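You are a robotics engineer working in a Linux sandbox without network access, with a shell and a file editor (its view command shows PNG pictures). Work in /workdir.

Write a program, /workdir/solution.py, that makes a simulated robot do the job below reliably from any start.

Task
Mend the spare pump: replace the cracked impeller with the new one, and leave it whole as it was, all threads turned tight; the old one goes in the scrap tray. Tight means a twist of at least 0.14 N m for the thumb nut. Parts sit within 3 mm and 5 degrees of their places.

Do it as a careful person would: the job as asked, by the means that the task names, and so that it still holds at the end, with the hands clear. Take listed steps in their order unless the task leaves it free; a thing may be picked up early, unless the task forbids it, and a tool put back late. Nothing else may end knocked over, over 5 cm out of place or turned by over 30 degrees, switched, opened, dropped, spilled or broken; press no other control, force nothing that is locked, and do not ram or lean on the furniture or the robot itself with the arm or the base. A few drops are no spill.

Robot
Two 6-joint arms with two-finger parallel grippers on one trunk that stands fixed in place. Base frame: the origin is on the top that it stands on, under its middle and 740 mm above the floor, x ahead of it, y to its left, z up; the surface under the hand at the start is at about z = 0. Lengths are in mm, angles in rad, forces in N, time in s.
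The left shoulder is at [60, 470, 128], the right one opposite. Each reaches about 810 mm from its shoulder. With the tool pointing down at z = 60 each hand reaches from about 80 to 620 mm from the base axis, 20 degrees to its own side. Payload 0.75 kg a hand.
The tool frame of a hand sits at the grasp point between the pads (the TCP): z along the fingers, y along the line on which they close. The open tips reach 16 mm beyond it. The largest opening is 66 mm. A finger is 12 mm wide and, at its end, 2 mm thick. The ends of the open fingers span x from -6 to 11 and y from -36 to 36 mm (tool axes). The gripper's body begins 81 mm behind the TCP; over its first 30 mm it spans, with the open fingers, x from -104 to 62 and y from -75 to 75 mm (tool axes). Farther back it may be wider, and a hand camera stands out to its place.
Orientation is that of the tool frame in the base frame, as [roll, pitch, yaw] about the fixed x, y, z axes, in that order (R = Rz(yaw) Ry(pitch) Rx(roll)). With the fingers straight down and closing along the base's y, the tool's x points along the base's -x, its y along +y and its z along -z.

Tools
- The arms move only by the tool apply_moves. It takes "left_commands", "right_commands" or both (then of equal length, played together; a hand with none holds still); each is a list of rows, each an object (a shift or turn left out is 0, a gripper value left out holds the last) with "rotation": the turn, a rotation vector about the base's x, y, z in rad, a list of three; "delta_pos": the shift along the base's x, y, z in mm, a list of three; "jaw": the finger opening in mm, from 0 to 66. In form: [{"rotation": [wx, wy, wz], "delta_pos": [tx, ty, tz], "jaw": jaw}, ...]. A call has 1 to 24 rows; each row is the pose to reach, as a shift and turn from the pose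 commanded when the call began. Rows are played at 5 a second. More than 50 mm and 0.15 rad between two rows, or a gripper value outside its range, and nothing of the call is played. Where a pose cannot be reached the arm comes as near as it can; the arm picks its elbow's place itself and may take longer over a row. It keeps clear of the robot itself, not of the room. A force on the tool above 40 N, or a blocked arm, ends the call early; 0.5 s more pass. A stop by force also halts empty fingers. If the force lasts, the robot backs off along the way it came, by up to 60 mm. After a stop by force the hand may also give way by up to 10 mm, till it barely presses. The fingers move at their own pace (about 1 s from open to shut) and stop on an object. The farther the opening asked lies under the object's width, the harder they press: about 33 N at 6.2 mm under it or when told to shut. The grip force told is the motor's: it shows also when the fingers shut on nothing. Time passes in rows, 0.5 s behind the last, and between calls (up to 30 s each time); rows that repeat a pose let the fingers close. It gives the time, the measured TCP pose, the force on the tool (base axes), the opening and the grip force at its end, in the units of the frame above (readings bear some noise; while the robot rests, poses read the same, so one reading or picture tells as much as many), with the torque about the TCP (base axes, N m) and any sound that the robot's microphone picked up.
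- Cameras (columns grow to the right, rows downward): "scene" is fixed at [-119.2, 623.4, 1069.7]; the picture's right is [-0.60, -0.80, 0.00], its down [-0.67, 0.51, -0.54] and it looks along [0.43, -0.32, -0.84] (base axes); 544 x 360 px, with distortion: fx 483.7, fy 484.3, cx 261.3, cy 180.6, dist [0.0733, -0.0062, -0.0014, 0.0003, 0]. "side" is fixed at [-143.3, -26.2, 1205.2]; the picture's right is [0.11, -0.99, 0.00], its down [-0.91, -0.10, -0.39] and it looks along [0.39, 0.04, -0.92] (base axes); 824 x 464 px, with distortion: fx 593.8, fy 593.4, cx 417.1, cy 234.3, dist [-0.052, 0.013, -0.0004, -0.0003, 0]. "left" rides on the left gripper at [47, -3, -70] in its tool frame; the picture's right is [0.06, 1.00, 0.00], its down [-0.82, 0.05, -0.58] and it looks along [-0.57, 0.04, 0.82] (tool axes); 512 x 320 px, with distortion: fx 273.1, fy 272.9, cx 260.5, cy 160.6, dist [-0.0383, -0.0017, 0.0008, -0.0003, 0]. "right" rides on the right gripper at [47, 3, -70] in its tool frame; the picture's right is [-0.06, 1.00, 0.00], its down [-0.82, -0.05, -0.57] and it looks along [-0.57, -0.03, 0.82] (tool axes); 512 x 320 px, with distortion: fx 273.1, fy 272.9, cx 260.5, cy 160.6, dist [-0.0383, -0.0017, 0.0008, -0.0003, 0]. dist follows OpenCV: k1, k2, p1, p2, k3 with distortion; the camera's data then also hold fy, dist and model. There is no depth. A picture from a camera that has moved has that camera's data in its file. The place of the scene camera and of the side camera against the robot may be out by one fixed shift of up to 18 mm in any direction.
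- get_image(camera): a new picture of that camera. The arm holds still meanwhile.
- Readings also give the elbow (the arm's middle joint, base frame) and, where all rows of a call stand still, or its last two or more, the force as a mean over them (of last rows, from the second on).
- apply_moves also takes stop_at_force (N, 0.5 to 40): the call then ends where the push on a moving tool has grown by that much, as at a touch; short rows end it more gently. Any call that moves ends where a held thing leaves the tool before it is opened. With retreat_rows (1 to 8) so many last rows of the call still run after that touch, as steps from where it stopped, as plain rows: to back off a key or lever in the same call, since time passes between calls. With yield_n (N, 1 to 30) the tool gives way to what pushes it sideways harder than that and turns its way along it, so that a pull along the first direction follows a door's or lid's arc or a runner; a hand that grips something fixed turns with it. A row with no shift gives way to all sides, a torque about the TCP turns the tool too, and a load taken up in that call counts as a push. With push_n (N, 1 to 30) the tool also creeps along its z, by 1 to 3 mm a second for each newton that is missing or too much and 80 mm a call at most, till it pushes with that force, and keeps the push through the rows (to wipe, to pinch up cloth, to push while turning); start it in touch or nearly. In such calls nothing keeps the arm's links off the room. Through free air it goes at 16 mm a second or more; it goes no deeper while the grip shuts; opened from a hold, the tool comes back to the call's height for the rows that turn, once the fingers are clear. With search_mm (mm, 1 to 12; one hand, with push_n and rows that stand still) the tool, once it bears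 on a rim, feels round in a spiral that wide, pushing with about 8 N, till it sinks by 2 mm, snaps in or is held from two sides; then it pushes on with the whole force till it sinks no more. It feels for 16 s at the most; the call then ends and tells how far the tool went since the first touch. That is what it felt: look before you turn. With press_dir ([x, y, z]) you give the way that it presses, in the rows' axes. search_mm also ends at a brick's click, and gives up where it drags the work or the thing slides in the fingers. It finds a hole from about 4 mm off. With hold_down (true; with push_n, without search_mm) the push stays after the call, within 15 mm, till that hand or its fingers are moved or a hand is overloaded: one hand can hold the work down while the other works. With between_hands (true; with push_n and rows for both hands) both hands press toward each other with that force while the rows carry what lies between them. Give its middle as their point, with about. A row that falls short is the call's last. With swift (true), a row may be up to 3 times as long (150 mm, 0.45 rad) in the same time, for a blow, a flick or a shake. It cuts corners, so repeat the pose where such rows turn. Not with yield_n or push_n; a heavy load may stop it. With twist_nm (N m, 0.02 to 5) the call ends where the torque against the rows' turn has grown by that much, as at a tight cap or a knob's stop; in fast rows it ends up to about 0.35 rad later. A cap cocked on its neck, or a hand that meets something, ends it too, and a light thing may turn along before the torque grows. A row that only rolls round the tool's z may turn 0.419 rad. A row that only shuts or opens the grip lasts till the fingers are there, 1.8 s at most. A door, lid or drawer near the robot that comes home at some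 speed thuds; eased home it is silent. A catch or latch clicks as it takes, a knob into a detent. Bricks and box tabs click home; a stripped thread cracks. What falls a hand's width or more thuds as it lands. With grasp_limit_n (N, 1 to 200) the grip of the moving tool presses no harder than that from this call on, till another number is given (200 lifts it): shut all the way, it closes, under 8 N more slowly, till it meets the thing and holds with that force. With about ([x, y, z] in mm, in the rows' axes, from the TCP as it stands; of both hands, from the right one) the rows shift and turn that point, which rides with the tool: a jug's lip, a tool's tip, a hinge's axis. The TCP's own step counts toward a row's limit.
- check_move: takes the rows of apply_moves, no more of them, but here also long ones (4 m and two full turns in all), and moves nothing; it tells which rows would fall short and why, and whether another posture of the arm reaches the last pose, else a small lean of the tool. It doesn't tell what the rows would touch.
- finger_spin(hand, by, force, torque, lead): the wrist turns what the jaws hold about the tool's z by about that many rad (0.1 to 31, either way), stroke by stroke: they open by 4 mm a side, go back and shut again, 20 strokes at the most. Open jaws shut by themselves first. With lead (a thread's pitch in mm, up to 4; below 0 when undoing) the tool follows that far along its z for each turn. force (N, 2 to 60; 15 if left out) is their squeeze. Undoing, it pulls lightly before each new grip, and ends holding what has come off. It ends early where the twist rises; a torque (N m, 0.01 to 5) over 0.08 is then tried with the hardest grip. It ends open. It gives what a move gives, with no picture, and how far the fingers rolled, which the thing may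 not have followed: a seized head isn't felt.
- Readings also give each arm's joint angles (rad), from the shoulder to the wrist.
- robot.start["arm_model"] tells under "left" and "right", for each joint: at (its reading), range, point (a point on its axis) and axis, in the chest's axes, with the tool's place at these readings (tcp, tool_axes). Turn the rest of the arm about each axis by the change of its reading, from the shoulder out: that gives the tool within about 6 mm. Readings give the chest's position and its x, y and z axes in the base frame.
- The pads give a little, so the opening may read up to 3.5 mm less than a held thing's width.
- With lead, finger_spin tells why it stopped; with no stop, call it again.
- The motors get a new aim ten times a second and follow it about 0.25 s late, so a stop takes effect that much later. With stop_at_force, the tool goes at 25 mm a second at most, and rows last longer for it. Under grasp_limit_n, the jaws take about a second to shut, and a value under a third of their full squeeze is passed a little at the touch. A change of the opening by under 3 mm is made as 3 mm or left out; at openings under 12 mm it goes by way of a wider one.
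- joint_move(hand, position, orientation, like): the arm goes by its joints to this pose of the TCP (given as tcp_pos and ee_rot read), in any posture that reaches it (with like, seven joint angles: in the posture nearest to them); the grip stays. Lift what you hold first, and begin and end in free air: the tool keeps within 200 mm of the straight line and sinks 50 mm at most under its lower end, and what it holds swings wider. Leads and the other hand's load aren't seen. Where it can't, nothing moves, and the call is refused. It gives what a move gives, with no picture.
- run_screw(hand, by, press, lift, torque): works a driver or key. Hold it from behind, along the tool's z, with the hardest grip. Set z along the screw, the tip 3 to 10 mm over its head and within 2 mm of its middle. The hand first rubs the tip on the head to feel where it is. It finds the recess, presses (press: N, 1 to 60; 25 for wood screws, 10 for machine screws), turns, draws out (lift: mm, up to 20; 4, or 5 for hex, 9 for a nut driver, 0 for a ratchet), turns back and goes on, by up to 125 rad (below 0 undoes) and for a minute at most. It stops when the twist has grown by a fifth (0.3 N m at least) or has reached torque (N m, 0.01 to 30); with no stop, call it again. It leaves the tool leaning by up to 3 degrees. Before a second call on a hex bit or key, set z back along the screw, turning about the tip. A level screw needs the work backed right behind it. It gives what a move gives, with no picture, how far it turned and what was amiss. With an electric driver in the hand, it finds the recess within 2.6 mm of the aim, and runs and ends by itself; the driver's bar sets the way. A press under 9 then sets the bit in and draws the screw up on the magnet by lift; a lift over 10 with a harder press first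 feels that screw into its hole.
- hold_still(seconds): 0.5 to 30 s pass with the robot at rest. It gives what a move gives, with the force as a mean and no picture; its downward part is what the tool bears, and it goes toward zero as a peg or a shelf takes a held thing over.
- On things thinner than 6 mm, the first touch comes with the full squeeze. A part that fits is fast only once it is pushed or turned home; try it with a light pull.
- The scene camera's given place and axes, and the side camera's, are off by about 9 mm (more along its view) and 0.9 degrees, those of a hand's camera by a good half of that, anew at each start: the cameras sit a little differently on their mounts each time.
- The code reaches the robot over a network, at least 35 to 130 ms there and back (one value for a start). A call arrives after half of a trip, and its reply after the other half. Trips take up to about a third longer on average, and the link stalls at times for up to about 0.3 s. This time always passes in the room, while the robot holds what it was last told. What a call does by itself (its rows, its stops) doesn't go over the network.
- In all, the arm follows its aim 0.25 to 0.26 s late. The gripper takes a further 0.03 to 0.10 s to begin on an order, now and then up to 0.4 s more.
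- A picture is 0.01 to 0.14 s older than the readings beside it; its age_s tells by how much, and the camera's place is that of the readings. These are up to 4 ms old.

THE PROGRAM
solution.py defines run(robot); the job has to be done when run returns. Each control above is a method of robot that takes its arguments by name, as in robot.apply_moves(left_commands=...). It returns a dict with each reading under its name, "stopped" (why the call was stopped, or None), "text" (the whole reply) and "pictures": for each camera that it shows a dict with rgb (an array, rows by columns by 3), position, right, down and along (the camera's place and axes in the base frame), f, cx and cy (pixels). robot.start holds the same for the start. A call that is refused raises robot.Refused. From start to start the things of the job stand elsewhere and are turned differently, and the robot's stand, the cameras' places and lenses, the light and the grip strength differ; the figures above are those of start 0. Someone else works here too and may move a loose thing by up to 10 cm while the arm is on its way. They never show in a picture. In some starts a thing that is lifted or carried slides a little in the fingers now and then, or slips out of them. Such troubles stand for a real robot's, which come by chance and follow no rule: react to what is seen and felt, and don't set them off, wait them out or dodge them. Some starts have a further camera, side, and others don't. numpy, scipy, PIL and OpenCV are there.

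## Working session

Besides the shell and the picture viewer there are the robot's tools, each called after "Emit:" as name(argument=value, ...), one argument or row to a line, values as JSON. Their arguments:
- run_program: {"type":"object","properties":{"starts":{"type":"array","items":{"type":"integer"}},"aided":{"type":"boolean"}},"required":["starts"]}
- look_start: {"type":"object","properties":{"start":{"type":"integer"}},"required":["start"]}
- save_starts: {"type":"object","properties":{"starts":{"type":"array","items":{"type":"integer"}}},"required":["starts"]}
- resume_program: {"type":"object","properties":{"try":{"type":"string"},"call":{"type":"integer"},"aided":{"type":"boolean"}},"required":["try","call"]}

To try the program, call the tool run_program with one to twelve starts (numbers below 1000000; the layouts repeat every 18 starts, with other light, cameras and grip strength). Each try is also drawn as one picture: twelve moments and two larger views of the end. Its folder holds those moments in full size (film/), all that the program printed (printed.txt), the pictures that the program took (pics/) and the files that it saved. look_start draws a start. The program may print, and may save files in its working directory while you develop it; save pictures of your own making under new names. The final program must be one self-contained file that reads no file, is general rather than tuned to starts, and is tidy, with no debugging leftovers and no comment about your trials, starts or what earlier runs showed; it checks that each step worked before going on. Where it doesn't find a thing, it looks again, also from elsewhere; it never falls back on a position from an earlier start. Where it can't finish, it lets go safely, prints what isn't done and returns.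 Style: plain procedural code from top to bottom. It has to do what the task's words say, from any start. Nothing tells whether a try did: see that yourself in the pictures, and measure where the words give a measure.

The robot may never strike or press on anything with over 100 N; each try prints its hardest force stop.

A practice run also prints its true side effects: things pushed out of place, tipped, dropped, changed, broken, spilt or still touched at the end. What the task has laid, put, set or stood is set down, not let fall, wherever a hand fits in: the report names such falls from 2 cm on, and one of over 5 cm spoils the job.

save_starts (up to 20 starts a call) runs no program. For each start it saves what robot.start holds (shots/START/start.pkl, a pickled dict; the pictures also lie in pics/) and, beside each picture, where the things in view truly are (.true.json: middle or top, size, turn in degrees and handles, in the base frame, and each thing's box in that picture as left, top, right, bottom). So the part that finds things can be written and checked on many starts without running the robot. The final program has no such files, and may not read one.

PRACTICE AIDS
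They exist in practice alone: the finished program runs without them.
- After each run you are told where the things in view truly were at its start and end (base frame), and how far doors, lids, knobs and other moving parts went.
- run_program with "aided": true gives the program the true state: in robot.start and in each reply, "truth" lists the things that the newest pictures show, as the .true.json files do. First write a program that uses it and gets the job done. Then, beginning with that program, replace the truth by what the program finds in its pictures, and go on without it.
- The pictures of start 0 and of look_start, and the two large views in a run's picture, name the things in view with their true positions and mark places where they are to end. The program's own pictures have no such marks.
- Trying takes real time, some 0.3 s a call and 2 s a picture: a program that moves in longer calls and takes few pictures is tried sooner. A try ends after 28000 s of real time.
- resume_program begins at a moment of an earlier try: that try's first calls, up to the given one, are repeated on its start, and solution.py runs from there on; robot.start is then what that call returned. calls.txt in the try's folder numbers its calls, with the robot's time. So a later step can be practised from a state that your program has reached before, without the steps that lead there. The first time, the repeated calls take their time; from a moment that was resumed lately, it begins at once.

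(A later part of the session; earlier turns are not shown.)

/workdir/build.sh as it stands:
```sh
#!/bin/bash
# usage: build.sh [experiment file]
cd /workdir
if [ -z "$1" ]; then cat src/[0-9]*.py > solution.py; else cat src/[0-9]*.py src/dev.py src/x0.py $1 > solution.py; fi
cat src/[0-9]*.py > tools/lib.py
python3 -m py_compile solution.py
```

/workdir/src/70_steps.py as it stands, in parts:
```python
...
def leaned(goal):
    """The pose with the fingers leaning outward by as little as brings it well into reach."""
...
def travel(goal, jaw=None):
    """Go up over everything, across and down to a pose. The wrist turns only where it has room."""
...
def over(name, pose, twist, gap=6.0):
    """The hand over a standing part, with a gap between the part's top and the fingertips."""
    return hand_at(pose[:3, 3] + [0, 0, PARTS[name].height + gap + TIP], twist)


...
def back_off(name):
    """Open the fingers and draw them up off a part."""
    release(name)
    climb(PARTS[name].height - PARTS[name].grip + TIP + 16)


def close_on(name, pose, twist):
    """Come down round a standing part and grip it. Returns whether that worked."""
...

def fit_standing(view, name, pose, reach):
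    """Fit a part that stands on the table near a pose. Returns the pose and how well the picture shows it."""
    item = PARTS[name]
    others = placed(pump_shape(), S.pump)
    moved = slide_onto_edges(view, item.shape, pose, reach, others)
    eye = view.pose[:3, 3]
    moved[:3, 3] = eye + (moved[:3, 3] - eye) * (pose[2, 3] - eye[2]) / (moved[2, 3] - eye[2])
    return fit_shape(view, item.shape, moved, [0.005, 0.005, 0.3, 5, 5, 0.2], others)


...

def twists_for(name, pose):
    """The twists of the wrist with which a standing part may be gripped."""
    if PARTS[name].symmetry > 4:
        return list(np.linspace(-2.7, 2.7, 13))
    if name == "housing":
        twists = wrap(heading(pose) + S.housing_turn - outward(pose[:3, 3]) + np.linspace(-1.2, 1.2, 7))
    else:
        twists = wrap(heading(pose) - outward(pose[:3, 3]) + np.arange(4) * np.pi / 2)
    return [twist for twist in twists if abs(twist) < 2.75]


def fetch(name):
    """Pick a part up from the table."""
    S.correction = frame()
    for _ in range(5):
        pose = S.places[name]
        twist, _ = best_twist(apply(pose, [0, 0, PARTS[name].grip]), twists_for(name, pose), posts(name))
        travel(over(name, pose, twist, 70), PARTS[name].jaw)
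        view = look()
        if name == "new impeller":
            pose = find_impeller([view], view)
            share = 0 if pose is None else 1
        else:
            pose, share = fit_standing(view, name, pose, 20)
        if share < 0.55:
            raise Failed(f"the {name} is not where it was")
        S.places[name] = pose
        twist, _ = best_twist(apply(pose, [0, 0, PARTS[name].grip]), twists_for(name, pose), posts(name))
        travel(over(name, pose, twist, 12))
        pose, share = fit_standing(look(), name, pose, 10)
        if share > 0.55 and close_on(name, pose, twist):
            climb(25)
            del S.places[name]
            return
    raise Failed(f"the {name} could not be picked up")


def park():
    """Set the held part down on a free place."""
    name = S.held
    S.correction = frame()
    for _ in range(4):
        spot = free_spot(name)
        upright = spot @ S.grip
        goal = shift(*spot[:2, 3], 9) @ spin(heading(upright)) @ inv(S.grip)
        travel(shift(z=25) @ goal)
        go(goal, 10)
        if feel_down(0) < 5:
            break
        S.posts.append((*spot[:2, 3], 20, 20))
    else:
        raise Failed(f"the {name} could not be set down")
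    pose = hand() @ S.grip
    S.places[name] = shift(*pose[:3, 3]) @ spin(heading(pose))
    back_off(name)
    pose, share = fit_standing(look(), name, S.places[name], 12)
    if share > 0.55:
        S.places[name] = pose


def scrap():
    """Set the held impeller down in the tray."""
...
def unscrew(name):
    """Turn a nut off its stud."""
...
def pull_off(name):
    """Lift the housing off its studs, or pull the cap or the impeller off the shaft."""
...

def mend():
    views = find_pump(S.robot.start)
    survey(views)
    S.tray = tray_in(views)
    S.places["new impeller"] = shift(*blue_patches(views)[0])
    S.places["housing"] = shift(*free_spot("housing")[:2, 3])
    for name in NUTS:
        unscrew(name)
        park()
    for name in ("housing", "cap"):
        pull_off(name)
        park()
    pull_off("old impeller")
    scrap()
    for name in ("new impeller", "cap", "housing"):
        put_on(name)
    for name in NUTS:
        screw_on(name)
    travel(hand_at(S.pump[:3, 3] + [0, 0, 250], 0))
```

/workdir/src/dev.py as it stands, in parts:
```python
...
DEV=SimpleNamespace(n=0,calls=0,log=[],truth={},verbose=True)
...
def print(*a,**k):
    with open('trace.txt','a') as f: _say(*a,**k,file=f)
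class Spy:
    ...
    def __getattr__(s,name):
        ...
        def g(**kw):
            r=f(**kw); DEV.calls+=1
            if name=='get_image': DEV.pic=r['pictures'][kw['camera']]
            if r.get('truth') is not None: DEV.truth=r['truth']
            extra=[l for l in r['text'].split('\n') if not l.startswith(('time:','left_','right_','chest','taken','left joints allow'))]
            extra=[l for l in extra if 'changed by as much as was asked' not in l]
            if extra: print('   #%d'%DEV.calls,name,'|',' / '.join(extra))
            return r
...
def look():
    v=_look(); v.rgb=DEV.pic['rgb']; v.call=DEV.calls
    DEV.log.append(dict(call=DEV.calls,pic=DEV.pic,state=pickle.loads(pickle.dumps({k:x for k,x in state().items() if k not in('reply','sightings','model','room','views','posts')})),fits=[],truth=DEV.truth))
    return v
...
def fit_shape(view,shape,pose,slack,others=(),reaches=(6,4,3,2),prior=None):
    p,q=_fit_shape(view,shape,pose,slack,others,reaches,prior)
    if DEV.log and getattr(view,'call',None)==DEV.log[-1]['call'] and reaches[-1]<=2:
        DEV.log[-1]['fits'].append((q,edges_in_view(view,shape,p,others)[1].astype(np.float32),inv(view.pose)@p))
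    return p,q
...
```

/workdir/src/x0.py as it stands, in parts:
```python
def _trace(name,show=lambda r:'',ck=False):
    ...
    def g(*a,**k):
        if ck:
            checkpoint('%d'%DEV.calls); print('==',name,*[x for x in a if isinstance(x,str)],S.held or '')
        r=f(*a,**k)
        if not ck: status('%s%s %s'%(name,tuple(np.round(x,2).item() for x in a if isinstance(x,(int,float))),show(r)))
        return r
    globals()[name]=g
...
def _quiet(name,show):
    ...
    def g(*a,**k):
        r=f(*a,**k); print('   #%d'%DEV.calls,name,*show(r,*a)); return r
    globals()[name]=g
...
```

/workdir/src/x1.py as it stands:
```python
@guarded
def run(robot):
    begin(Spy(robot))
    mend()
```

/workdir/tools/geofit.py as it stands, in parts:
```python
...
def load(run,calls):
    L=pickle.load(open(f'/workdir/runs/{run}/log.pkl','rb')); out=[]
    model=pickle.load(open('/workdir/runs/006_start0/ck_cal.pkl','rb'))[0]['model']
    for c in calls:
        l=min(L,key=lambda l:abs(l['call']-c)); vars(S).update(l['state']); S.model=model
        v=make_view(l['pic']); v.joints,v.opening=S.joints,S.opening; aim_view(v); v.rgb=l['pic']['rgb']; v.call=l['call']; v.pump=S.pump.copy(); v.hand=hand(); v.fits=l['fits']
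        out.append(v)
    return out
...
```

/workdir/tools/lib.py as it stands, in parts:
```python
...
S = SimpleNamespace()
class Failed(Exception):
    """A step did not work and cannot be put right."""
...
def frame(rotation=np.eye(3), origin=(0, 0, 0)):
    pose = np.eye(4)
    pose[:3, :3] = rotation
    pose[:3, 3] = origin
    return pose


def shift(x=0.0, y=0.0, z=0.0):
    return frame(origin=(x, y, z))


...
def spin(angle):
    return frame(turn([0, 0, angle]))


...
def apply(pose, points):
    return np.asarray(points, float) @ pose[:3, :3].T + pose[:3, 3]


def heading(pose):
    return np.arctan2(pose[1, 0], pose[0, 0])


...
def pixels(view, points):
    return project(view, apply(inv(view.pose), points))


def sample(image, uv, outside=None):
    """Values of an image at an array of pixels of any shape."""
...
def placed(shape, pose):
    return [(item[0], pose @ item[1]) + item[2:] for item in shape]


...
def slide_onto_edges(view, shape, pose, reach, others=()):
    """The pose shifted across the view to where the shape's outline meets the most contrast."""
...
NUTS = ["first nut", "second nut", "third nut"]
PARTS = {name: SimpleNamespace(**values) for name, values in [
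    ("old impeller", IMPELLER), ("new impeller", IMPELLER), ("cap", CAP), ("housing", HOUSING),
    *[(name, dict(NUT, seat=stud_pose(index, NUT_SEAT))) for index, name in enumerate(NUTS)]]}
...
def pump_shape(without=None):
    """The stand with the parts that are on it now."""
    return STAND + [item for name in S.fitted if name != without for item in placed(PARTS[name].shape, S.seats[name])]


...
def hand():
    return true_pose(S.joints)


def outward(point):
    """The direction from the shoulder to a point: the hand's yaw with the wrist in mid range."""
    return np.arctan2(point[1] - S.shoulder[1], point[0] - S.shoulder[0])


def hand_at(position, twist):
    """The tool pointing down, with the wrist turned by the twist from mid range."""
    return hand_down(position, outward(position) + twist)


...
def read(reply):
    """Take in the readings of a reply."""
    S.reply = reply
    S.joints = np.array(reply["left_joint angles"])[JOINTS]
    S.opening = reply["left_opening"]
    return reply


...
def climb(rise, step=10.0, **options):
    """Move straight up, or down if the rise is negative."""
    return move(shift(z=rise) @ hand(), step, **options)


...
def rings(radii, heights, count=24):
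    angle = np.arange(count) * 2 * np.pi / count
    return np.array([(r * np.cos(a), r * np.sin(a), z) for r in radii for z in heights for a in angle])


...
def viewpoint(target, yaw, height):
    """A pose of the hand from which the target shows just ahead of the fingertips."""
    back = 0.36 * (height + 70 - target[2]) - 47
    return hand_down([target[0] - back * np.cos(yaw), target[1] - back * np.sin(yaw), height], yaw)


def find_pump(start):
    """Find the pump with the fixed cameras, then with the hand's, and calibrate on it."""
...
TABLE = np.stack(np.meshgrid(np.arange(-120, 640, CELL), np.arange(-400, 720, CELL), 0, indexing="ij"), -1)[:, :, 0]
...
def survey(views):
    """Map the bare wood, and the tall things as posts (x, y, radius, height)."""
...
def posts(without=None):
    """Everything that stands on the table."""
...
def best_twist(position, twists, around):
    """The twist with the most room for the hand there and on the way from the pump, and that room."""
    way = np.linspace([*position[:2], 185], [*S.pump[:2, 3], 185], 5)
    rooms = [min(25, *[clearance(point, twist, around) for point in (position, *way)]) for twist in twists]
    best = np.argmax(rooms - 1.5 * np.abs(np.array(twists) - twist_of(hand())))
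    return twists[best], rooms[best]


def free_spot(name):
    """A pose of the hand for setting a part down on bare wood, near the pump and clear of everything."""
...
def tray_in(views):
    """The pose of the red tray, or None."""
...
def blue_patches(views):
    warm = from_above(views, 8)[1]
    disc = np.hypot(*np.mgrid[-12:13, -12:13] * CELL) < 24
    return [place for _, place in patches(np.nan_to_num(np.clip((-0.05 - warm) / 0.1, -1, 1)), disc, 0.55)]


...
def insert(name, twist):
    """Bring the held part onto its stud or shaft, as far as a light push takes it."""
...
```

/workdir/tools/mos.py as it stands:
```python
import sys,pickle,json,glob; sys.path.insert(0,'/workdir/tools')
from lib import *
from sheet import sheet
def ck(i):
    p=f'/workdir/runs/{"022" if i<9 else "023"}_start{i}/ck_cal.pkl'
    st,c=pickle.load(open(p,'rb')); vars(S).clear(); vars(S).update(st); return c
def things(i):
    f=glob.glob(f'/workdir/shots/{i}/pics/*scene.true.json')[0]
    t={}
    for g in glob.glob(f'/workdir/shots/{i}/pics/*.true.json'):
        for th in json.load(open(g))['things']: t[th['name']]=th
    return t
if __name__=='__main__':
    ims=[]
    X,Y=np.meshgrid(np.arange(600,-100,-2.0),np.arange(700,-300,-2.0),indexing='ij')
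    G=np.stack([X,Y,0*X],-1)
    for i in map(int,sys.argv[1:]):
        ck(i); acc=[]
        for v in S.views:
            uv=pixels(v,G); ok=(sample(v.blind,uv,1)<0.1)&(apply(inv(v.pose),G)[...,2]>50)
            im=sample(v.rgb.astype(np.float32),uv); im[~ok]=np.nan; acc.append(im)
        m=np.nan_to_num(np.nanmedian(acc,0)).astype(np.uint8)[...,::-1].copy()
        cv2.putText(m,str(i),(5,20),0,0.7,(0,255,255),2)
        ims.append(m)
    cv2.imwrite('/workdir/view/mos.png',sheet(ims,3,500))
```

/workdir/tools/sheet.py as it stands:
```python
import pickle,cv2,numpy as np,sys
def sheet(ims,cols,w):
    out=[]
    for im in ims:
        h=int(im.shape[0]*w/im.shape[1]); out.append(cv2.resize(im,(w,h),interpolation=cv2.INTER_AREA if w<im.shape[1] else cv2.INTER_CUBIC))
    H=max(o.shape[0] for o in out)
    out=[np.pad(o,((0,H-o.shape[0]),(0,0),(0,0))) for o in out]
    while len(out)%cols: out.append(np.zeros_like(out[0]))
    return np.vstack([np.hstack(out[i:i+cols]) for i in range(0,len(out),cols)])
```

```bash
cd /workdir; cat runs/028_start0/calls.txt | tail -4 | cut -c1-300; cat > /tmp/a.py <<'EOF'
import sys; sys.path.insert(0,'/workdir/tools')
from mos import *
np.set_printoptions(precision=2,suppress=True,linewidth=200)
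import glob
for r in range(12,22):
    for f in glob.glob(f'/workdir/runs/0{r}_start0/log.pkl'):
        L=pickle.load(open(f,'rb')); print(r,[(l['call'],int(l['pic']['position'][0]),int(l['pic']['position'][1]),int(l['pic']['position'][2])) for l in L if l['pic']['position'][2]<200])
EOF
python3 /tmp/a.py
```

```text
55 114.6 s get_image
56 116.5 s apply_moves
57 117.3 s apply_moves
58 119.5 s apply_moves
12 [(240, 203, 196, 189), (242, 204, 197, 197), (257, 339, 314, 128), (279, 204, 196, 183), (281, 204, 197, 184), (283, 204, 196, 188), (285, 205, 195, 194), (300, 239, 101, 142), (327, 342, 198, 135), (329, 364, 165, 126), (331, 364, 226, 128), (333, 326, 176, 153)]
13 []
14 [(306, 347, 208, 150), (308, 352, 209, 112), (314, 355, 214, 96), (316, 356, 213, 120)]
15 [(338, 250, 242, 185), (346, 328, 309, 138), (348, 332, 304, 103), (352, 331, 305, 86), (354, 331, 305, 113), (363, 205, 195, 198), (374, 211, 192, 188)]
16 [(365, 205, 195, 197), (367, 201, 196, 189)]
17 [(374, 90, 294, 177), (376, 94, 296, 144), (381, 93, 295, 129), (383, 94, 295, 160)]
18 [(374, 90, 295, 178), (376, 94, 295, 144), (385, 92, 296, 127), (387, 93, 296, 158), (418, 294, 360, 140), (420, 300, 352, 106), (424, 299, 353, 89), (426, 299, 353, 118)]
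19 []
20 []
21 []
```

```bash
cd /workdir; python3 - <<'EOF'
p='/workdir/src/70_steps.py'; s=open(p).read()
a=s.index('def fit_standing'); b=s.index('def twists_for')
s=s[:a]+'''def slide_on_table(view, shape, pose, reach, others):
    """The pose moved over the table to where the shape's outline meets the most contrast."""
    moved, eye = slide_onto_edges(view, shape, pose, reach, others), view.pose[:3, 3]
    moved[:3, 3] = eye + (moved[:3, 3] - eye) * (pose[2, 3] - eye[2]) / (moved[2, 3] - eye[2])
    return moved


def fit_standing(view, name, pose, reach, turns=1):
    """Fit a part that stands near a pose, trying it in so many turns. Returns its pose and how well it shows."""
    item, others = PARTS[name], placed(pump_shape(), S.pump)
    starts = [pose @ spin(2 * np.pi / item.symmetry * k / turns) for k in range(turns)]
    pose, share = max((fit_shape(view, item.shape, slide_on_table(view, item.shape, start, reach, others),
                                 [0.005, 0.005, 0.3, 5, 5, 0.2], others) for start in starts), key=lambda trial: trial[1])
    warm = np.median(sample(view.colour[..., 1], pixels(view, apply(pose, rings([0.7 * item.radius], [3])))))
    return pose, share if (warm < -0.05) == (name == "new impeller") or name == "housing" else 0.0


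def likely_places(view, name, near):
    """Places round a point where a picture shows the outline of a standing part, the best first."""
    known = [pose[:2, 3] for other, pose in S.places.items() if other != name and other not in S.fitted]
    spots = TABLE[::9, ::9][norm(TABLE[::9, ::9, :2] - near[:2], axis=2) < 150]
    spots = spots[sample(view.blind, pixels(view, spots), 1) < 0.1]
    found = []
    for spot in spots:
        reach = 24 * view.focal[0] / norm(spot - view.pose[:3, 3])
        pose, share = fit_standing(view, name, shift(*spot), reach, 6 if name == "housing" else 1)
        if share > 0.45 and all(norm(pose[:2, 3] - place) > 12 for place in known):
            found.append((share, pose))
    return [pose for _, pose in sorted(found, key=lambda entry: -entry[0])]


def look_over(name, pose):
    """Look at a place from close above. Returns whether the part stands there, and notes its pose."""
    twist, _ = best_twist(apply(pose, [0, 0, PARTS[name].grip]), twists_for(name, pose), posts(name))
    travel(leaned(over(name, pose, twist, 70)), PARTS[name].jaw)
    pose, share = fit_standing(look(), name, pose, 20, {1: 24, 4: 6}.get(PARTS[name].symmetry, 1))
    if share > 0.6:
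        S.places[name] = pose
    return share > 0.6


def locate(name):
    """Find a part on the table: where it was last, or else from higher up and from several sides."""
    S.correction, last = frame(), S.places[name]
    if look_over(name, last):
        return
    for twist in (0.0, 2.1, -2.1):
        travel(leaned(viewpoint(last[:3, 3], outward(last[:3, 3]) + twist, 215)), 66)
        for pose in likely_places(look(), name, last[:3, 3])[:1]:
            if look_over(name, pose):
                return
    raise Failed(f"the {name} was not found")


'''+s[b:]
a=s.index('def fetch'); b=s.index('def park')
s=s[:a]+'''def fetch(name):
    """Pick a part up from the table."""
    for _ in range(5):
        locate(name)
        pose = S.places[name]
        twist, _ = best_twist(apply(pose, [0, 0, PARTS[name].grip]), twists_for(name, pose), posts(name))
        travel(over(name, pose, twist, 12))
        pose, share = fit_standing(look(), name, pose, 10)
        if share > 0.55 and close_on(name, pose, twist):
            del S.places[name]
            climb(25)
            return
    raise Failed(f"the {name} could not be picked up")


def note_slip(name):
    """After a slip, find where the part has come to rest."""
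    S.places[name] = shift(*(hand() @ S.grip)[:2, 3]) @ spin(heading(hand() @ S.grip))
    print("SLIP", name, "at", (hand() @ S.grip)[:3, 3], "from pump", norm((hand() @ S.grip)[:2, 3] - S.pump[:2, 3]))
    back_off(name)
    locate(name)


'''+s[b:]
a=s.index('def mend')
s=s[:a]+'''def keeping_hold(step, name):
    for _ in range(5):
        try:
            return step(name)
        except Slipped:
            note_slip(name)
            if step is take_off:
                if name != "old impeller":
                    return
                if np.all(np.abs((inv(S.tray) @ S.places[name])[:2, 3]) < [45, 30]):
                    return
                fetch(name)
                step = lambda name: scrap()


def take_off(name):
    unscrew(name) if name in NUTS else pull_off(name)
    scrap() if name == "old impeller" else park()


def mend():
    views = find_pump(S.robot.start)
    survey(views)
    S.tray = tray_in(views)
    S.places["new impeller"] = shift(*blue_patches(views)[0])
    S.places["housing"] = shift(*free_spot("housing")[:2, 3])
    for name in NUTS + ["housing", "cap", "old impeller"]:
        keeping_hold(take_off, name)
    for name in ("new impeller", "cap", "housing"):
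        keeping_hold(put_on, name)
    for name in NUTS:
        keeping_hold(screw_on, name)
    travel(hand_at(S.pump[:3, 3] + [0, 0, 250], 0))
'''
open(p,'w').write(s)
p='/workdir/src/x0.py'; s=open(p).read()
s=s.replace("r=f(*a,**k); print('   #%d'%DEV.calls,name,*show(r,*a)); return r","r=f(*a,**k)\n        if not DEV.mute: print('   #%d'%DEV.calls,name,*show(r,*a))\n        return r")
s+='''
DEV.mute=False
_lp=likely_places
def likely_places(*a):
    DEV.mute=True; r=_lp(*a); DEV.mute=False; print('   likely',a[1],[p[:2,3] for p in r[:4]]); return r
'''
open(p,'w').write(s)
EOF
./build.sh src/x1.py
```

```text
(no output)
```

Emit:
run_program(
  starts=[0],
)

```text
start 0: the program ran to its end; ended at 759 s after 439 calls; force stops 2, the hardest at 49 N; side effects: wp housing is still touched; picture: runs/029_start0/film.png
truly, at the start (base frame, mm): new impeller middle [397.0, 198.0, 11.0], turned -115.0 degrees; pump housing middle [245.0, 200.0, 117.0], turned -90.0 degrees; thumb nut middle [298.0, 200.0, 132.0], turned -90.0 degrees; thumb nut middle [230.0, 244.0, 132.0], turned -90.0 degrees; thumb nut middle [230.0, 156.0, 132.0], turned -90.0 degrees; scrap top [259.0, 66.0, 4.0], turned 178.0 degrees; leaflet middle [554.0, 503.0, 133.0], turned -94.0 degrees; scrap tray middle [259.0, 66.0, 14.0], turned 178.0 degrees
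truly, at the end (base frame, mm): new impeller middle [250.0, 200.0, 96.0], turned -90.0 degrees; pump housing middle [246.0, 200.0, 117.0], turned -90.0 degrees; thumb nut middle [298.0, 200.0, 132.0], turned -5.0 degrees; thumb nut middle [317.0, 333.0, 8.0], turned -15.0 degrees; thumb nut middle [377.0, 286.0, 8.0], turned 16.0 degrees; cracked impeller middle [250.0, 74.0, 15.0], turned -26.0 degrees; scrap top [259.0, 66.0, 4.0], turned 178.0 degrees; scrap tray middle [259.0, 66.0, 14.0], turned 178.0 degrees
EXC at 439 Failed('the arm met something on its way')
```

```bash
cd /workdir; cut -c1-170 runs/029_start0/trace.txt | grep -v "roll(\|grasp() 1" | tail -n +10 | head -150
```

```text
CK 17 == unscrew first nut 
   #20 pump fit 0.89 [-0.08 -0.19  0.07] [ 0.87 -0.77  0.87]
   #22 t42 line_up()  hand [ 48.06   0.11 162.68] lean [-0.05  0.21] yaw149.1 F [0.7, -0.4, 2.7] Tz 0.02 jaw 29.9 0.1
   #24 t44 lower_to(144.2,) 1.0 hand [ 49.53   1.17 143.88] lean [0.11 0.19] yaw148.8 F [0.6, -0.6, 2.2] Tz 0.03 jaw 29.9 0.0
   #51 t111 comes_off(16, 15) 1.0 hand [ 48.56   1.88 158.69] lean [-0.68  1.02] yaw109.7 F [-0.4, -1.0, -3.8] Tz -0.01 jaw 19.6 33.4
   #53 fit_grip share 0.82 [ 0.83  0.03 21.07] tilt [-1.74 -0.03] yaw -180.0
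CK 53 == park first nut
   #57 apply_moves | stopped in row 3 (left hand): the held thing left the tool; the commanded pose is now the measured one
SLIP first nut at [241.06 331.59  10.75] from pump 141.46012964184075
   #61 fit_standing first nut share 0.93 [242.78 332.12   0.  ] moved [1.72 0.53 0.  ] yaw 115.5
CK 61 == unscrew second nut 
   #66 pump fit 0.92 [ 0.01 -0.22  0.03] [ 0.64  0.11 -0.36]
   #69 t135 line_up()  hand [-19.74  43.48 162.85] lean [ 0.06 -0.29] yaw144.0 F [1.3, -0.7, 1.4] Tz 0.02 jaw 29.9 0.2
   #71 t138 lower_to(144.2,) 1.0 hand [-19.07  43.02 144.7 ] lean [ 0.31 -0.47] yaw144.4 F [0.7, 0.1, 1.8] Tz 0.03 jaw 29.9 0.1
   #98 t204 comes_off(16, 15) 1.0 hand [-21.59  45.49 161.41] lean [-0.12  0.42] yaw105.2 F [0.1, -0.1, -3.5] Tz -0.04 jaw 19.8 33.1
   #100 fit_grip share 0.82 [ 1.06  0.06 21.06] tilt [-1.38 -0.02] yaw -180.0
CK 100 == park second nut
   #105 t214 feel_down(0,) 0.2 hand [ 68.26 132.3   21.25] lean [0.18 1.26] yaw98.3 F [0.4, -0.3, -0.5] Tz -0.07 jaw 19.8 32.9
   #108 fit_standing second nut share 0.97 [313.6  320.08   0.16] moved [-0.77  0.44 -0.  ] yaw 100.3
CK 108 == unscrew third nut 
   #113 pump fit 0.92 [-0.12  0.26 -0.07] [-0.7   0.04 -0.28]
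   #115 t229 line_up()  hand [-20.02 -43.45 160.87] lean [0.09 0.12] yaw135.9 F [-0.3, 0.6, 2.2] Tz 0.02 jaw 29.7 0.0
   #117 t231 lower_to(144.2,) 1.0 hand [-19.82 -43.07 144.33] lean [0.21 0.12] yaw136.0 F [0.4, -0.2, 1.9] Tz 0.02 jaw 29.7 0.1
   #144 t298 comes_off(16, 15) 1.0 hand [-20.92 -41.72 158.74] lean [-0.31  1.9 ] yaw96.7 F [-0.3, 0.9, -2.8] Tz -0.04 jaw 19.4 33.1
   #146 fit_grip share 0.85 [ 0.42  0.16 21.13] tilt [-1.48 -0.05] yaw -180.0
CK 146 == park third nut
   #151 t308 feel_down(0,) 0.7 hand [129.35  84.81  21.8 ] lean [-0.92  1.43] yaw122.3 F [-0.2, -0.7, 2.8] Tz -0.03 jaw 19.4 33.3
   #154 fit_standing third nut share 0.88 [373.25 270.61   0.67] moved [-0.3  -0.36  0.  ] yaw 121.1
CK 154 == pull_off housing 
   #158 pump fit 0.86 [ 0.27  0.39 -0.07] [-1.8   0.41 -0.48]
   #162 t323 line_up()  hand [ -0.34   0.06 173.85] lean [ 0.18 -0.07] yaw-5.6 F [0.0, -0.8, 2.5] Tz 0.04 jaw 38.5 0.1
   #165 t327 lower_to(146.0,) 1.0 hand [  0.65   0.61 145.59] lean [ 0.33 -0.1 ] yaw-5.3 F [-0.1, -0.3, 2.3] Tz 0.04 jaw 38.5 0.0
   #170 fit_grip share 0.92 [-0.36  0.22 60.9 ] tilt [ 0.03 -0.22] yaw 175.9
CK 170 == park housing
   #176 t346 feel_down(0,) 0.1 hand [-193.87    3.84   60.97] lean [-0.04 -0.35] yaw-40.6 F [0.2, 1.0, 0.0] Tz -0.03 jaw 22.4 33.1
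   #179 fit_standing housing share 0.95 [ 47.4  200.17  -0.17] moved [-1.18  0.6  -0.24] yaw -33.2
CK 179 == pull_off cap 
   #183 pump fit 0.93 [ 0.1  -0.07  0.  ] [ 0.86 -0.04  0.82]
   #188 t362 line_up()  hand [  0.49   0.71 139.58] lean [-0.26  0.2 ] yaw-5.5 F [1.6, -3.7, 1.0] Tz 0.03 jaw 28.4 0.1
   #191 t366 lower_to(125.1,) 1.0 hand [  0.71   1.08 125.3 ] lean [ 0.21 -0.31] yaw-5.5 F [0.0, -0.8, 2.5] Tz 0.02 jaw 28.4 0.0
   #193 apply_moves | heard: pop
   #195 fit_grip share 0.93 [ 1.02  0.04 17.42] tilt [-0.2  -0.45] yaw 176.3
CK 195 == park cap
   #200 t381 feel_down(0,) 0.7 hand [133.16 -82.07  18.17] lean [-0.06 -0.37] yaw2.0 F [-2.4, 3.3, -1.1] Tz -0.03 jaw 13.9 33.2
   #203 fit_standing cap share 1.00 [371.18 103.99   0.74] moved [-0.18  0.14 -0.  ] yaw 9.1
CK 203 == pull_off old impeller 
   #208 pump fit 0.95 [0.02 0.09 0.06] [-0.17  0.24 -0.21]
   #210 pump fit 0.92 [-0.   -0.04 -0.01] [ 0.25  0.08 -0.37]
   #212 t395 line_up()  hand [  0.62  -0.37 128.01] lean [-0.12  0.25] yaw-2.0 F [1.5, -1.1, 2.2] Tz 0.07 jaw 30.8 0.0
   #214 t397 lower_to(115.0,) 1.0 hand [  0.87  -0.04 115.63] lean [0.13 0.07] yaw-1.9 F [0.6, 0.3, 2.3] Tz 0.0 jaw 30.8 0.0
   #218 fit_grip share 0.92 [-0.16 -0.45 30.55] tilt [3.04 1.26] yaw -180.0
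CK 218 == scrap old impeller
   #225 t418 feel_down(4,) 0.3 hand [   1.5  -126.75   34.82] lean [ 0.09 -0.28] yaw62.6 F [0.2, 1.5, 0.1] Tz -0.06 jaw 15.2 33.0
CK 228 == put_on new impeller 
   #233 fit_standing new impeller share 0.93 [388.28 183.95  -0.1 ] moved [ 4.28 -0.05 -0.1 ] yaw 62.8
   #240 fit_standing new impeller share 0.99 [389.17 183.34  -0.11] moved [ 0.88 -0.61 -0.01] yaw 62.9
   #243 t440 line_up()  hand [147.4   -2.4   42.99] lean [-0.12  0.17] yaw-27.2 F [1.4, -1.0, 1.3] Tz 0.02 jaw 30.1 0.0
   #245 t442 lower_to(29.89,) 1.0 hand [148.34  -2.39  30.47] lean [ 0.34 -0.17] yaw-27.6 F [-0.1, -0.2, 2.1] Tz 0.01 jaw 30.1 0.1
   #253 pump fit 0.92 [-0.06 -0.05  0.02] [-0.52 -0.08  0.39]
   #253 fit_grip share 0.78 [ 1.    0.08 28.86] tilt [-0.08 -0.29] yaw 90.1
   #259 t463 line_up(30, 0.4)  hand [  1.44  -0.26 150.5 ] lean [ 0.08 -0.28] yaw-1.7 F [0.1, -0.1, 3.9] Tz 0.02 jaw 15.2 32.9
   #260 pump fit 0.92 [-0.11  0.04  0.08] [ 0.68 -0.32  0.2 ]
   #260 fit_grip share 0.83 [ 1.03  0.07 28.75] tilt [-0.19 -0.22] yaw 89.9
   #264 t470 line_up(30, 0.4)  hand [  0.77  -0.56 149.39] lean [ 0.27 -0.21] yaw-1.5 F [0.5, -1.4, 2.1] Tz 0.01 jaw 15.2 32.6
   #267 t479 feel_down(85.0, 6) 15.0 hand [  0.63  -0.45 128.79] lean [ 0.5  -0.27] yaw-2.1 F [0.5, 0.4, 2.3] Tz 0.02 jaw 15.2 33.3
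   #268 apply_moves | stops so far: 1, the hardest at 44 N / stopped in row 10 (left hand): the force on the tool passed its limit at 44 N (the readings are from after th
   #269 apply_moves | stops so far: 1, the hardest at 44 N
   #270 apply_moves | stops so far: 1, the hardest at 44 N
   #271 apply_moves | stops so far: 1, the hardest at 44 N
   #272 pump fit 0.75 [ 0.15  0.01 -0.01] [ 0.17  0.05 -0.88]
   #272 fit_seated new impeller share 0.82 [ 0.25 -0.21  0.74] yaw 0.2
CK 272 == put_on cap 
   #273 apply_moves | stops so far: 1, the hardest at 44 N
   #274 apply_moves | stops so far: 1, the hardest at 44 N
   #275 apply_moves | stops so far: 1, the hardest at 44 N
   #276 fit_standing cap share 1.00 [371.75 103.98   0.74] moved [ 0.57 -0.01 -0.  ] yaw 12.0
   #277 apply_moves | stops so far: 1, the hardest at 44 N
   #278 fit_standing cap share 0.98 [370.99 103.55   0.74] moved [-0.76 -0.43 -0.  ] yaw 12.5
   #279 apply_moves | stops so far: 1, the hardest at 44 N
   #280 apply_moves | stops so far: 1, the hardest at 44 N
   #281 apply_moves | stops so far: 1, the hardest at 44 N
   #282 apply_moves | stops so far: 1, the hardest at 44 N
   #283 apply_moves | stops so far: 1, the hardest at 44 N
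   #284 apply_moves | stops so far: 1, the hardest at 44 N
   #285 apply_moves | stops so far: 1, the hardest at 44 N
   #286 apply_moves | stops so far: 1, the hardest at 44 N
   #286 t506 line_up()  hand [130.87 -82.34  34.04] lean [-0.14 -0.05] yaw1.9 F [2.3, -1.3, -0.9] Tz 0.05 jaw 27.3 0.2
   #287 apply_moves | stops so far: 1, the hardest at 44 N
   #288 apply_moves | stops so far: 1, the hardest at 44 N
   #289 apply_moves | stops so far: 1, the hardest at 44 N
   #289 t510 lower_to(18.24,) 1.0 hand [132.36 -82.91  17.25] lean [ 0.43 -0.4 ] yaw1.9 F [-0.5, 0.7, 1.6] Tz -0.01 jaw 27.3 0.2
   #290 apply_moves | stops so far: 1, the hardest at 44 N
   #291 apply_moves | stops so far: 1, the hardest at 44 N
   #292 apply_moves | stops so far: 1, the hardest at 44 N
   #293 apply_moves | stops so far: 1, the hardest at 44 N
   #294 apply_moves | stops so far: 1, the hardest at 44 N
   #295 apply_moves | stops so far: 1, the hardest at 44 N
   #296 pump fit 0.80 [ 0.   -0.01  0.03] [-0.65 -0.36  0.88]
   #296 fit_grip share 1.00 [-0.03  0.12 15.58] tilt [ 0.22 -0.14] yaw 169.5
   #297 apply_moves | stops so far: 1, the hardest at 44 N
   #298 apply_moves | stops so far: 1, the hardest at 44 N
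   #299 apply_moves | stops so far: 1, the hardest at 44 N
   #299 t524 line_up(17.5, 0.4)  hand [  0.18  -0.28 135.23] lean [-0.36  0.11] yaw-6.0 F [1.1, -1.6, 2.0] Tz 0.04 jaw 13.9 32.6
   #300 pump fit 0.79 [-0.07  0.   -0.09] [0.28 0.05 0.02]
   #300 fit_grip share 1.00 [-0.19  0.14 15.67] tilt [ 0.56 -0.13] yaw 169.5
   #301 apply_moves | stops so far: 1, the hardest at 44 N
   #302 apply_moves | stops so far: 1, the hardest at 44 N
   #303 apply_moves | stops so far: 1, the hardest at 44 N
   #304 apply_moves | stops so far: 1, the hardest at 44 N
   #305 apply_moves | stops so far: 1, the hardest at 44 N
   #306 apply_moves | stops so far: 1, the hardest at 44 N
   #306 t535 line_up(17.5, 0.4)  hand [  0.24   0.4  136.55] lean [-0.53 -0.07] yaw-6.1 F [0.6, -1.4, 2.3] Tz 0.05 jaw 13.9 33.4
   #307 apply_moves | stops so far: 1, the hardest at 44 N
   #308 apply_moves | stops so far: 1, the hardest at 44 N
   #308 t541 feel_down(107.6, 6) 0.8 hand [ -0.39   0.55 124.02] lean [-0.47 -0.04] yaw-6.6 F [-0.2, 2.8, -0.7] Tz 0.0 jaw 13.9 32.9
   #309 apply_moves | heard: snap / stops so far: 1, the hardest at 44 N
   #310 apply_moves | stops so far: 1, the hardest at 44 N
   #311 apply_moves | stops so far: 1, the hardest at 44 N
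   #312 apply_moves | stops so far: 1, the hardest at 44 N
   #313 pump fit 0.82 [ 0.08 -0.05  0.05] [ 0.1   0.22 -0.63]
   #313 fit_seated cap share 1.00 [ 0.07  0.02 -0.28] yaw 0.1
CK 313 == put_on housing 
   #314 apply_moves | stops so far: 1, the hardest at 44 N
   #315 apply_moves | stops so far: 1, the hardest at 44 N
   #316 apply_moves | stops so far: 1, the hardest at 44 N
   #317 fit_standing housing share 0.99 [ 47.2  200.92  -0.03] moved [-0.2   0.74  0.14] yaw -33.2
   #318 apply_moves | stops so far: 1, the hardest at 44 N
   #319 fit_standing housing share 0.92 [ 47.49 200.6    0.39] moved [ 0.29 -0.32  0.41] yaw -33.2
   #320 apply_moves | stops so far: 1, the hardest at 44 N
   #321 apply_moves | stops so far: 1, the hardest at 44 N
   #322 apply_moves | stops so far: 1, the hardest at 44 N
   #322 t560 line_up()  hand [-194.6     4.75   89.81] lean [ 0.06 -0.18] yaw-37.2 F [0.2, -0.8, 2.6] Tz 0.03 jaw 37.8 0.0
   #323 apply_moves | stops so far: 1, the hardest at 44 N
   #324 apply_moves | stops so far: 1, the hardest at 44 N
   #324 t563 lower_to(63.39,) 1.0 hand [-194.08    3.54   63.43] lean [0.07 0.05] yaw-37.4 F [-0.8, 0.2, 2.1] Tz -0.02 jaw 37.8 0.0
   #325 apply_moves | stops so far: 1, the hardest at 44 N
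   #326 apply_moves | stops so far: 1, the hardest at 44 N
   #327 apply_moves | stops so far: 1, the hardest at 44 N
   #328 apply_moves | stops so far: 1, the hardest at 44 N
   #329 apply_moves | stops so far: 1, the hardest at 44 N
   #330 fit_grip share 0.90 [ 0.39  0.07 62.85] tilt [-0.14 -0.05] yaw 175.6
   #331 apply_moves | stops so far: 1, the hardest at 44 N
   #332 apply_moves | stops so far: 1, the hardest at 44 N
   #333 apply_moves | stops so far: 1, the hardest at 44 N
   #333 t576 line_up(63, 0.4)  hand [  0.49  -0.05 202.09] lean [0.15 0.05] yaw-6.2 F [0.9, -1.8, 0.8] Tz 0.03 jaw 22.7 33.8
   #334 fit_grip share 0.90 [ 0.39  0.07 62.86] tilt [-0.15 -0.03] yaw 175.6
   #335 apply_moves | stops so far: 1, the hardest at 44 N
   #336 apply_moves | stops so far: 1, the hardest at 44 N
   #337 apply_moves | stops so far: 1, the hardest at 44 N
   #337 t581 line_up(63, 0.4)  hand [  0.52  -0.45 201.5 ] lean [ 0.17 -0.08] yaw-6.3 F [0.5, -2.3, 1.5] Tz 0.05 jaw 22.7 32.7
```

```bash
cd /workdir; sed -i "s/if 'changed by as much as was asked' not in l\]/if 'changed by as much as was asked' not in l and not l.startswith('stops so far')]/" src/dev.py
cat > tools/tr.sh <<'EOF'
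#!/bin/bash
# tr.sh RUN from to
awk -v a=$2 -v b=$3 '{ if (match($0,/(#|CK )[0-9]+/)) { s=substr($0,RSTART,RLENGTH); gsub(/[^0-9]/,"",s); n=s+0 } if (n>=a && n<=b) print }' /workdir/runs/$1/trace.txt | grep -v "| stops so far: [0-9]*, the hardest at [0-9]* N$" | sed 's/  */ /g' | cut -c1-${4:-190}
EOF
chmod +x tools/tr.sh; tools/tr.sh 029_start0 268 268 600; tools/tr.sh 029_start0 338 500 260 | head -90
```

```text
 #268 apply_moves | stops so far: 1, the hardest at 44 N / stopped in row 10 (left hand): the force on the tool passed its limit at 44 N (the readings are from after the stop); the commanded pose is now the measured one
 #339 t587 feel_down(83.0, 6) 39.5 hand [ 0.75 -0.77 185.36] lean [ 0.45 -0.51] yaw-6.4 F [2.0, -2.3, 3.3] Tz 0.01 jaw 22.7 32.9
 #340 apply_moves | the left tool went since the first touch: [-0.2, 1.5, -39.2] / stops so far: 1, the hardest at 44 N / stopped in row 4 (left hand): it sank and bears again, or is held from two sides; the commanded pose is now the measured one
 #341 t597 feel_down(83.0, 10) -0.1 hand [ 0.29 0.43 145.73] lean [ 1.2 -1.87] yaw-6.4 F [-1.7, 2.3, -0.3] Tz -0.03 jaw 22.9 33.1
 #344 pump fit 0.83 [-0.22 0.12 0.09] [0.02 0.63 0.27]
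 #344 fit_seated housing share 0.91 [0.01 0.08 0.01] yaw 0.0
CK 344 == screw_on first nut 
 #345 t601 roll(-1.37,) hand [ 0.03 2.02 179.01] lean [0.83 0.31] yaw71.9 F [-0.3, 1.5, -2.8] Tz -0.02 jaw 37.8 0.0
 #348 fit_standing first nut share 0.89 [241.59 332.61 -0. ] moved [-1.19 0.49 -0. ] yaw 118.3
 #350 fit_standing first nut share 0.86 [241.92 332.1 -0. ] moved [ 0.33 -0.51 0. ] yaw 116.7
 #353 t611 line_up() hand [ -4.94 142.05 37.73] lean [-0.05 0.01] yaw91.7 F [-0.4, -0.4, 2.2] Tz 0.02 jaw 29.7 0.1
 #355 t613 lower_to(20.5,) 1.0 hand [ -3.59 141.96 21.07] lean [0.3 0. ] yaw91.9 F [-0.7, -0.8, 2.2] Tz 0.01 jaw 29.7 0.1
 #356 t615 grasp() 1.0 hand [ -3.78 142.1 20.16] lean [0.17 0.11] yaw91.9 F [-0.7, 1.5, 4.0] Tz -0.02 jaw 19.4 32.4
 #359 t619 roll(-0.49,) hand [ -6.53 144.73 188.01] lean [0.08 0.23] yaw119.1 F [-1.6, 0.2, -3.3] Tz -0.02 jaw 19.4 32.8
 #362 pump fit 0.85 [-0.13 -0.09 0.06] [ 1.21 -0.68 0.51]
 #362 fit_grip share 0.83 [ 0.73 0.15 20.25] tilt [-1.27 -0.21] yaw 155.2
 #368 t633 line_up(20.5, 0.4) hand [ 47.92 0.69 157.78] lean [-0.23 1.64] yaw105.5 F [2.6, -2.6, 0.8] Tz 0.03 jaw 19.4 33.4
 #369 pump fit 0.88 [-0.08 -0.03 0.02] [-0.24 -0.01 -0.44]
 #369 fit_grip share 0.81 [ 0.52 0.15 20.56] tilt [-1.49 -0.25] yaw 155.3
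 #371 t636 line_up(20.5, 0.4) hand [ 47.67 0.09 160.51] lean [-0.12 1.54] yaw105.4 F [3.1, -4.1, 1.3] Tz 0.01 jaw 19.4 32.8
 #373 t643 feel_down(123.7, 6) 4.0 hand [ 47.21 -0.43 148.22] lean [0.2 1.14] yaw104.9 F [1.6, -2.2, 0.0] Tz 0.01 jaw 19.4 33.5
 #374 t646 roll(5.52, -2.0) hand [ 47.57 -0.48 148.07] lean [0.27 0.82] yaw149.0 F [0.4, -2.6, -1.5] Tz -0.01 jaw 19.4 33.4
 #375 t648 comes_off(12, 10) 0.0 hand [ 47.46 -0.64 148.43] lean [0.05 1.01] yaw148.9 F [-2.0, 1.4, -3.4] Tz -0.03 jaw 19.4 33.0
 #379 t655 roll(-5.6,) hand [ 49.51 0.03 188.53] lean [-0.96 -0.58] yaw109.3 F [3.3, -5.2, 2.3] Tz 0.01 jaw 30.4 0.0
 #382 pump fit 0.81 [ 0.15 -0.28 -0.34] [-0.55 -0.52 -0.09]
 #384 t660 line_up() hand [ 47.43 0.27 168.2 ] lean [ 0.2 -0.25] yaw109.6 F [0.9, -0.5, 2.9] Tz 0.05 jaw 30.4 0.0
 #387 t664 lower_to(148.79,) 1.0 hand [ 47.65 0.86 148.95] lean [ 0.4 -0.23] yaw109.5 F [1.6, -0.5, 1.7] Tz 0.03 jaw 30.4 0.0
 #388 t665 grasp() 1.0 hand [ 47.68 0.83 148.23] lean [ 0.33 -0.15] yaw109.5 F [-2.2, 0.9, 6.6] Tz 0.04 jaw 19.8 32.9
 #389 t668 roll(5.6, -0.71, 0.4) hand [ 47.93 0.61 147.51] lean [ 0.31 -0.61] yaw149.3 F [-1.7, 1.3, 2.1] Tz 0.01 jaw 19.8 33.1
 #391 t674 roll(-5.6, 1.15) hand [ 48.64 3. 145.33] lean [ 0.21 -0.17] yaw109.8 F [-1.0, 4.6, -1.8] Tz -0.01 jaw 29.7 0.1
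 #392 t675 grasp() 1.0 hand [ 47.3 1.82 145.33] lean [ 0.29 -0.1 ] yaw109.7 F [-1.4, 2.4, 1.3] Tz -0.02 jaw 19.8 33.2
 #393 t679 roll(5.6, -0.71, 0.4) hand [ 46.7 1.49 145.26] lean [ 0.07 -0.14] yaw149.8 F [-2.0, 0.2, 2.7] Tz 0.05 jaw 19.8 32.6
 #395 t684 roll(-5.59, 2.11) hand [ 47.38 2.82 145.26] lean [0.11 0.12] yaw109.2 F [-1.4, 1.8, -0.5] Tz 0.02 jaw 29.7 0.1
 #396 t685 grasp() 1.0 hand [ 46.68 2.74 145.25] lean [-0.09 0.1 ] yaw109.4 F [-1.3, 1.1, 0.4] Tz -0.02 jaw 19.4 33.6
 #397 t689 roll(5.59, -0.71, 0.4) hand [ 46.14 1.95 144.75] lean [-0.22 0.66] yaw149.6 F [1.5, -2.8, 3.3] Tz 0.08 jaw 19.4 32.7
 #399 t694 roll(-5.6, 1.91) hand [ 49.5 2.03 147.34] lean [-0.12 0.23] yaw109.6 F [1.5, -2.0, 1.3] Tz 0.0 jaw 30.4 0.0
 #400 t695 grasp() 1.0 hand [ 47.68 0.44 147.34] lean [-0.33 0.05] yaw109.5 F [2.2, -2.3, 1.0] Tz -0.02 jaw 19.8 33.2
 #401 t698 roll(5.6, -0.71, 0.4) hand [ 48.03 0.27 147.19] lean [-0.18 0.25] yaw149.5 F [1.2, -3.7, 0.6] Tz 0.03 jaw 19.8 33.2
 #403 t703 roll(-5.59, -1.25) hand [ 48.07 0.94 146.04] lean [-0.11 0.39] yaw109.5 F [1.6, -1.3, 0.2] Tz 0.02 jaw 29.7 0.1
 #404 t705 grasp() 1.0 hand [ 47.45 0.77 145.75] lean [-0.27 0.33] yaw109.4 F [0.1, -0.7, 1.5] Tz -0.04 jaw 19.6 33.1
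 #405 t709 roll(2.8, -0.36, 0.15) hand [ 47.69 0.26 145.31] lean [-0.26 0.29] yaw-50.3 F [1.1, -2.1, -0.2] Tz 0.04 jaw 19.6 33.4
 #406 t714 roll(2.8, -0.36, 0.15) hand [ 48.11 0.98 145.31] lean [-0.33 0.35] yaw149.1 F [-0.4, -0.7, -0.7] Tz 0.03 jaw 19.6 32.8
 #408 t719 roll(-5.6, -0.08) hand [ 49.18 1.87 145.31] lean [-0.18 0.48] yaw109.5 F [-0.3, 0.8, 0.5] Tz 0.0 jaw 30.6 0.1
 #409 t720 grasp() 1.0 hand [ 47.65 0.53 145.31] lean [-0.31 0.37] yaw109.5 F [-0.5, -0.9, 1.8] Tz 0.03 jaw 19.6 32.5
 #410 t724 roll(2.8, -0.36, 0.15) hand [ 48.03 -0.13 145.02] lean [-0.15 0.16] yaw-50.3 F [1.9, -3.8, -0.1] Tz 0.06 jaw 19.6 33.7
 #411 apply_moves | stops so far: 1, the hardest at 44 N / stopped in row 13 (left hand): the torque grew by the amount asked; the commanded pose is now the measured one
 #411 t728 roll(2.8, -0.36, 0.15) stopped in row 13 (left hand): the torque grew by the amount asked; the commanded pose is now the measured one hand [ 48.11 0.18 145.02] lean [-0.3 0.09] yaw-139.5 F [1.3, 0.6, -0.2] Tz -0.16 jaw 19.6 32.2
 #412 apply_moves | stops so far: 1, the hardest at 44 N / stopped in row 3 (left hand): the torque grew by the amount asked; the commanded pose is now the measured one
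 #412 t728 roll(1.25, -0.16, 0.15) stopped in row 3 (left hand): the torque grew by the amount asked; the commanded pose is now the measured one hand [ 47.85 0.49 145.02] lean [-0.38 0.18] yaw-141.8 F [-0.4, 1.9, -0.1] Tz -0.22 jaw 19.6 32.4
 #413 apply_moves | stops so far: 1, the hardest at 44 N / stopped in row 3 (left hand): the torque grew by the amount asked; the commanded pose is now the measured one
 #413 t730 roll(1.21, -0.15, 0.15) stopped in row 3 (left hand): the torque grew by the amount asked; the commanded pose is now the measured one hand [ 48.69 1.23 145.02] lean [-0.29 0.26] yaw-143.8 F [-0.4, 0.4, 1.3] Tz -0.23 jaw 19.4 33.0
 #414 apply_moves | stops so far: 1, the hardest at 44 N / stopped in row 3 (left hand): the torque grew by the amount asked; the commanded pose is now the measured one
 #414 t731 roll(1.17, -0.15, 0.15) stopped in row 3 (left hand): the torque grew by the amount asked; the commanded pose is now the measured one hand [ 50.31 2.14 145.01] lean [-0.22 0.17] yaw-145.7 F [0.1, 2.0, -0.1] Tz -0.23 jaw 19.4 33.7
 #415 apply_moves | stops so far: 1, the hardest at 44 N / stopped in row 3 (left hand): the torque grew by the amount asked; the commanded pose is now the measured one
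 #415 t732 roll(1.13, -0.14, 0.15) stopped in row 3 (left hand): the torque grew by the amount asked; the commanded pose is now the measured one hand [ 51.81 3.21 145.01] lean [-0.19 0.13] yaw-147.7 F [0.9, 1.8, -0.2] Tz -0.22 jaw 18.9 33.6
 #416 apply_moves | stops so far: 1, the hardest at 44 N / stopped in row 3 (left hand): the torque grew by the amount asked; the commanded pose is now the measured one
 #416 t733 roll(1.09, -0.14, 0.15) stopped in row 3 (left hand): the torque grew by the amount asked; the commanded pose is now the measured one hand [ 54.41 3.95 145.01] lean [0.24 0.05] yaw-153.2 F [0.8, 1.7, -1.0] Tz -0.25 jaw 17.8 32.8
 #417 apply_moves | stops so far: 1, the hardest at 44 N / stopped in row 3 (left hand): the torque grew by the amount asked; the commanded pose is now the measured one
 #417 t734 roll(0.99, -0.13, 0.15) stopped in row 3 (left hand): the torque grew by the amount asked; the commanded pose is now the measured one hand [ 56.33 4.32 144.28] lean [0.48 0.03] yaw-157.5 F [0.9, 1.1, -0.7] Tz -0.08 jaw 16.3 33.5
 #418 apply_moves | stops so far: 1, the hardest at 44 N / stopped in row 3 (left hand): the torque grew by the amount asked; the commanded pose is now the measured one
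SLIP first nut at [305.49 195. 126.57] from pump 63.81431640945163
 #423 fit_standing first nut share 0.25 [319.34 194.02 -0. ] moved [13.85 -0.98 -0. ] yaw 88.1
 #426 t744 roll(-1.79,) hand [ 63.34 8.73 189.48] lean [0.51 0.95] yaw-48.1 F [-1.4, 3.2, -1.9] Tz -0.03 jaw 29.9 0.0
 likely first nut [array([311.19, 123.31]), array([311.74, 255.25]), array([300.07, 93.94])]
 #431 fit_standing first nut share 0.28 [308.56 123.12 -0. ] moved [-2.63 -0.19 -0. ] yaw 2.3
 #434 t753 roll(-2.23,) hand [ 72.33 -66.5 194.7 ] lean [0.19 1.95] yaw72.5 F [-3.2, 3.5, -2.3] Tz 0.0 jaw 29.9 0.1
 likely first nut [array([218.14, 154.87]), array([318.61, 301.77])]
 #437 t756 roll(0.43,) hand [ 48.87 -49.07 210.5 ] lean [-0.5 0.46] yaw48.0 F [0.6, -1.1, -1.1] Tz 0.0 jaw 66.0 0.0
 #439 apply_moves | stops so far: 2, the hardest at 49 N / stopped in row 4 (left hand): the force on the tool passed its limit at 49 N (the readings are from after the stop); the commanded pose is now the measured one
Traceback (most recent call last):
 File "solution.py", line 1272, in keeping_hold
 return step(name)
 File "solution.py", line 1365, in g
 r=f(*a,**k)
 File "solution.py", line 1258, in screw_on
 if not roll(angle, -PITCH * angle / (2 * np.pi), 0.4 if left > 1.8 else 0.15, twist_nm=0.1) and left > 1.0:
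 ~~~~^^^^^^^^^^^^^^^^^^^^^^^^^^^^^^^^^^^^^^^^^^^^^^^^^^^^^^^^^^^^^^^^^^^^^^^^^^^^^^^^
 File "solution.py", line 1365, in g
 r=f(*a,**k)
 File "solution.py", line 525, in roll
 return play([S.joints + change * k / count for k in range(1, count + 1)], **options)
 File "solution.py", line 448, in play
 stopped = command(rows, **options)
 File "solution.py", line 435, in command
 raise Slipped(f"the {S.held} slipped out of the fingers")
<run_path>.Slipped: the first nut slipped out of the fingers

During handling of the above exception, another exception occurred:

Traceback (most recent call last):
 File "solution.py", line 1356, in run
```

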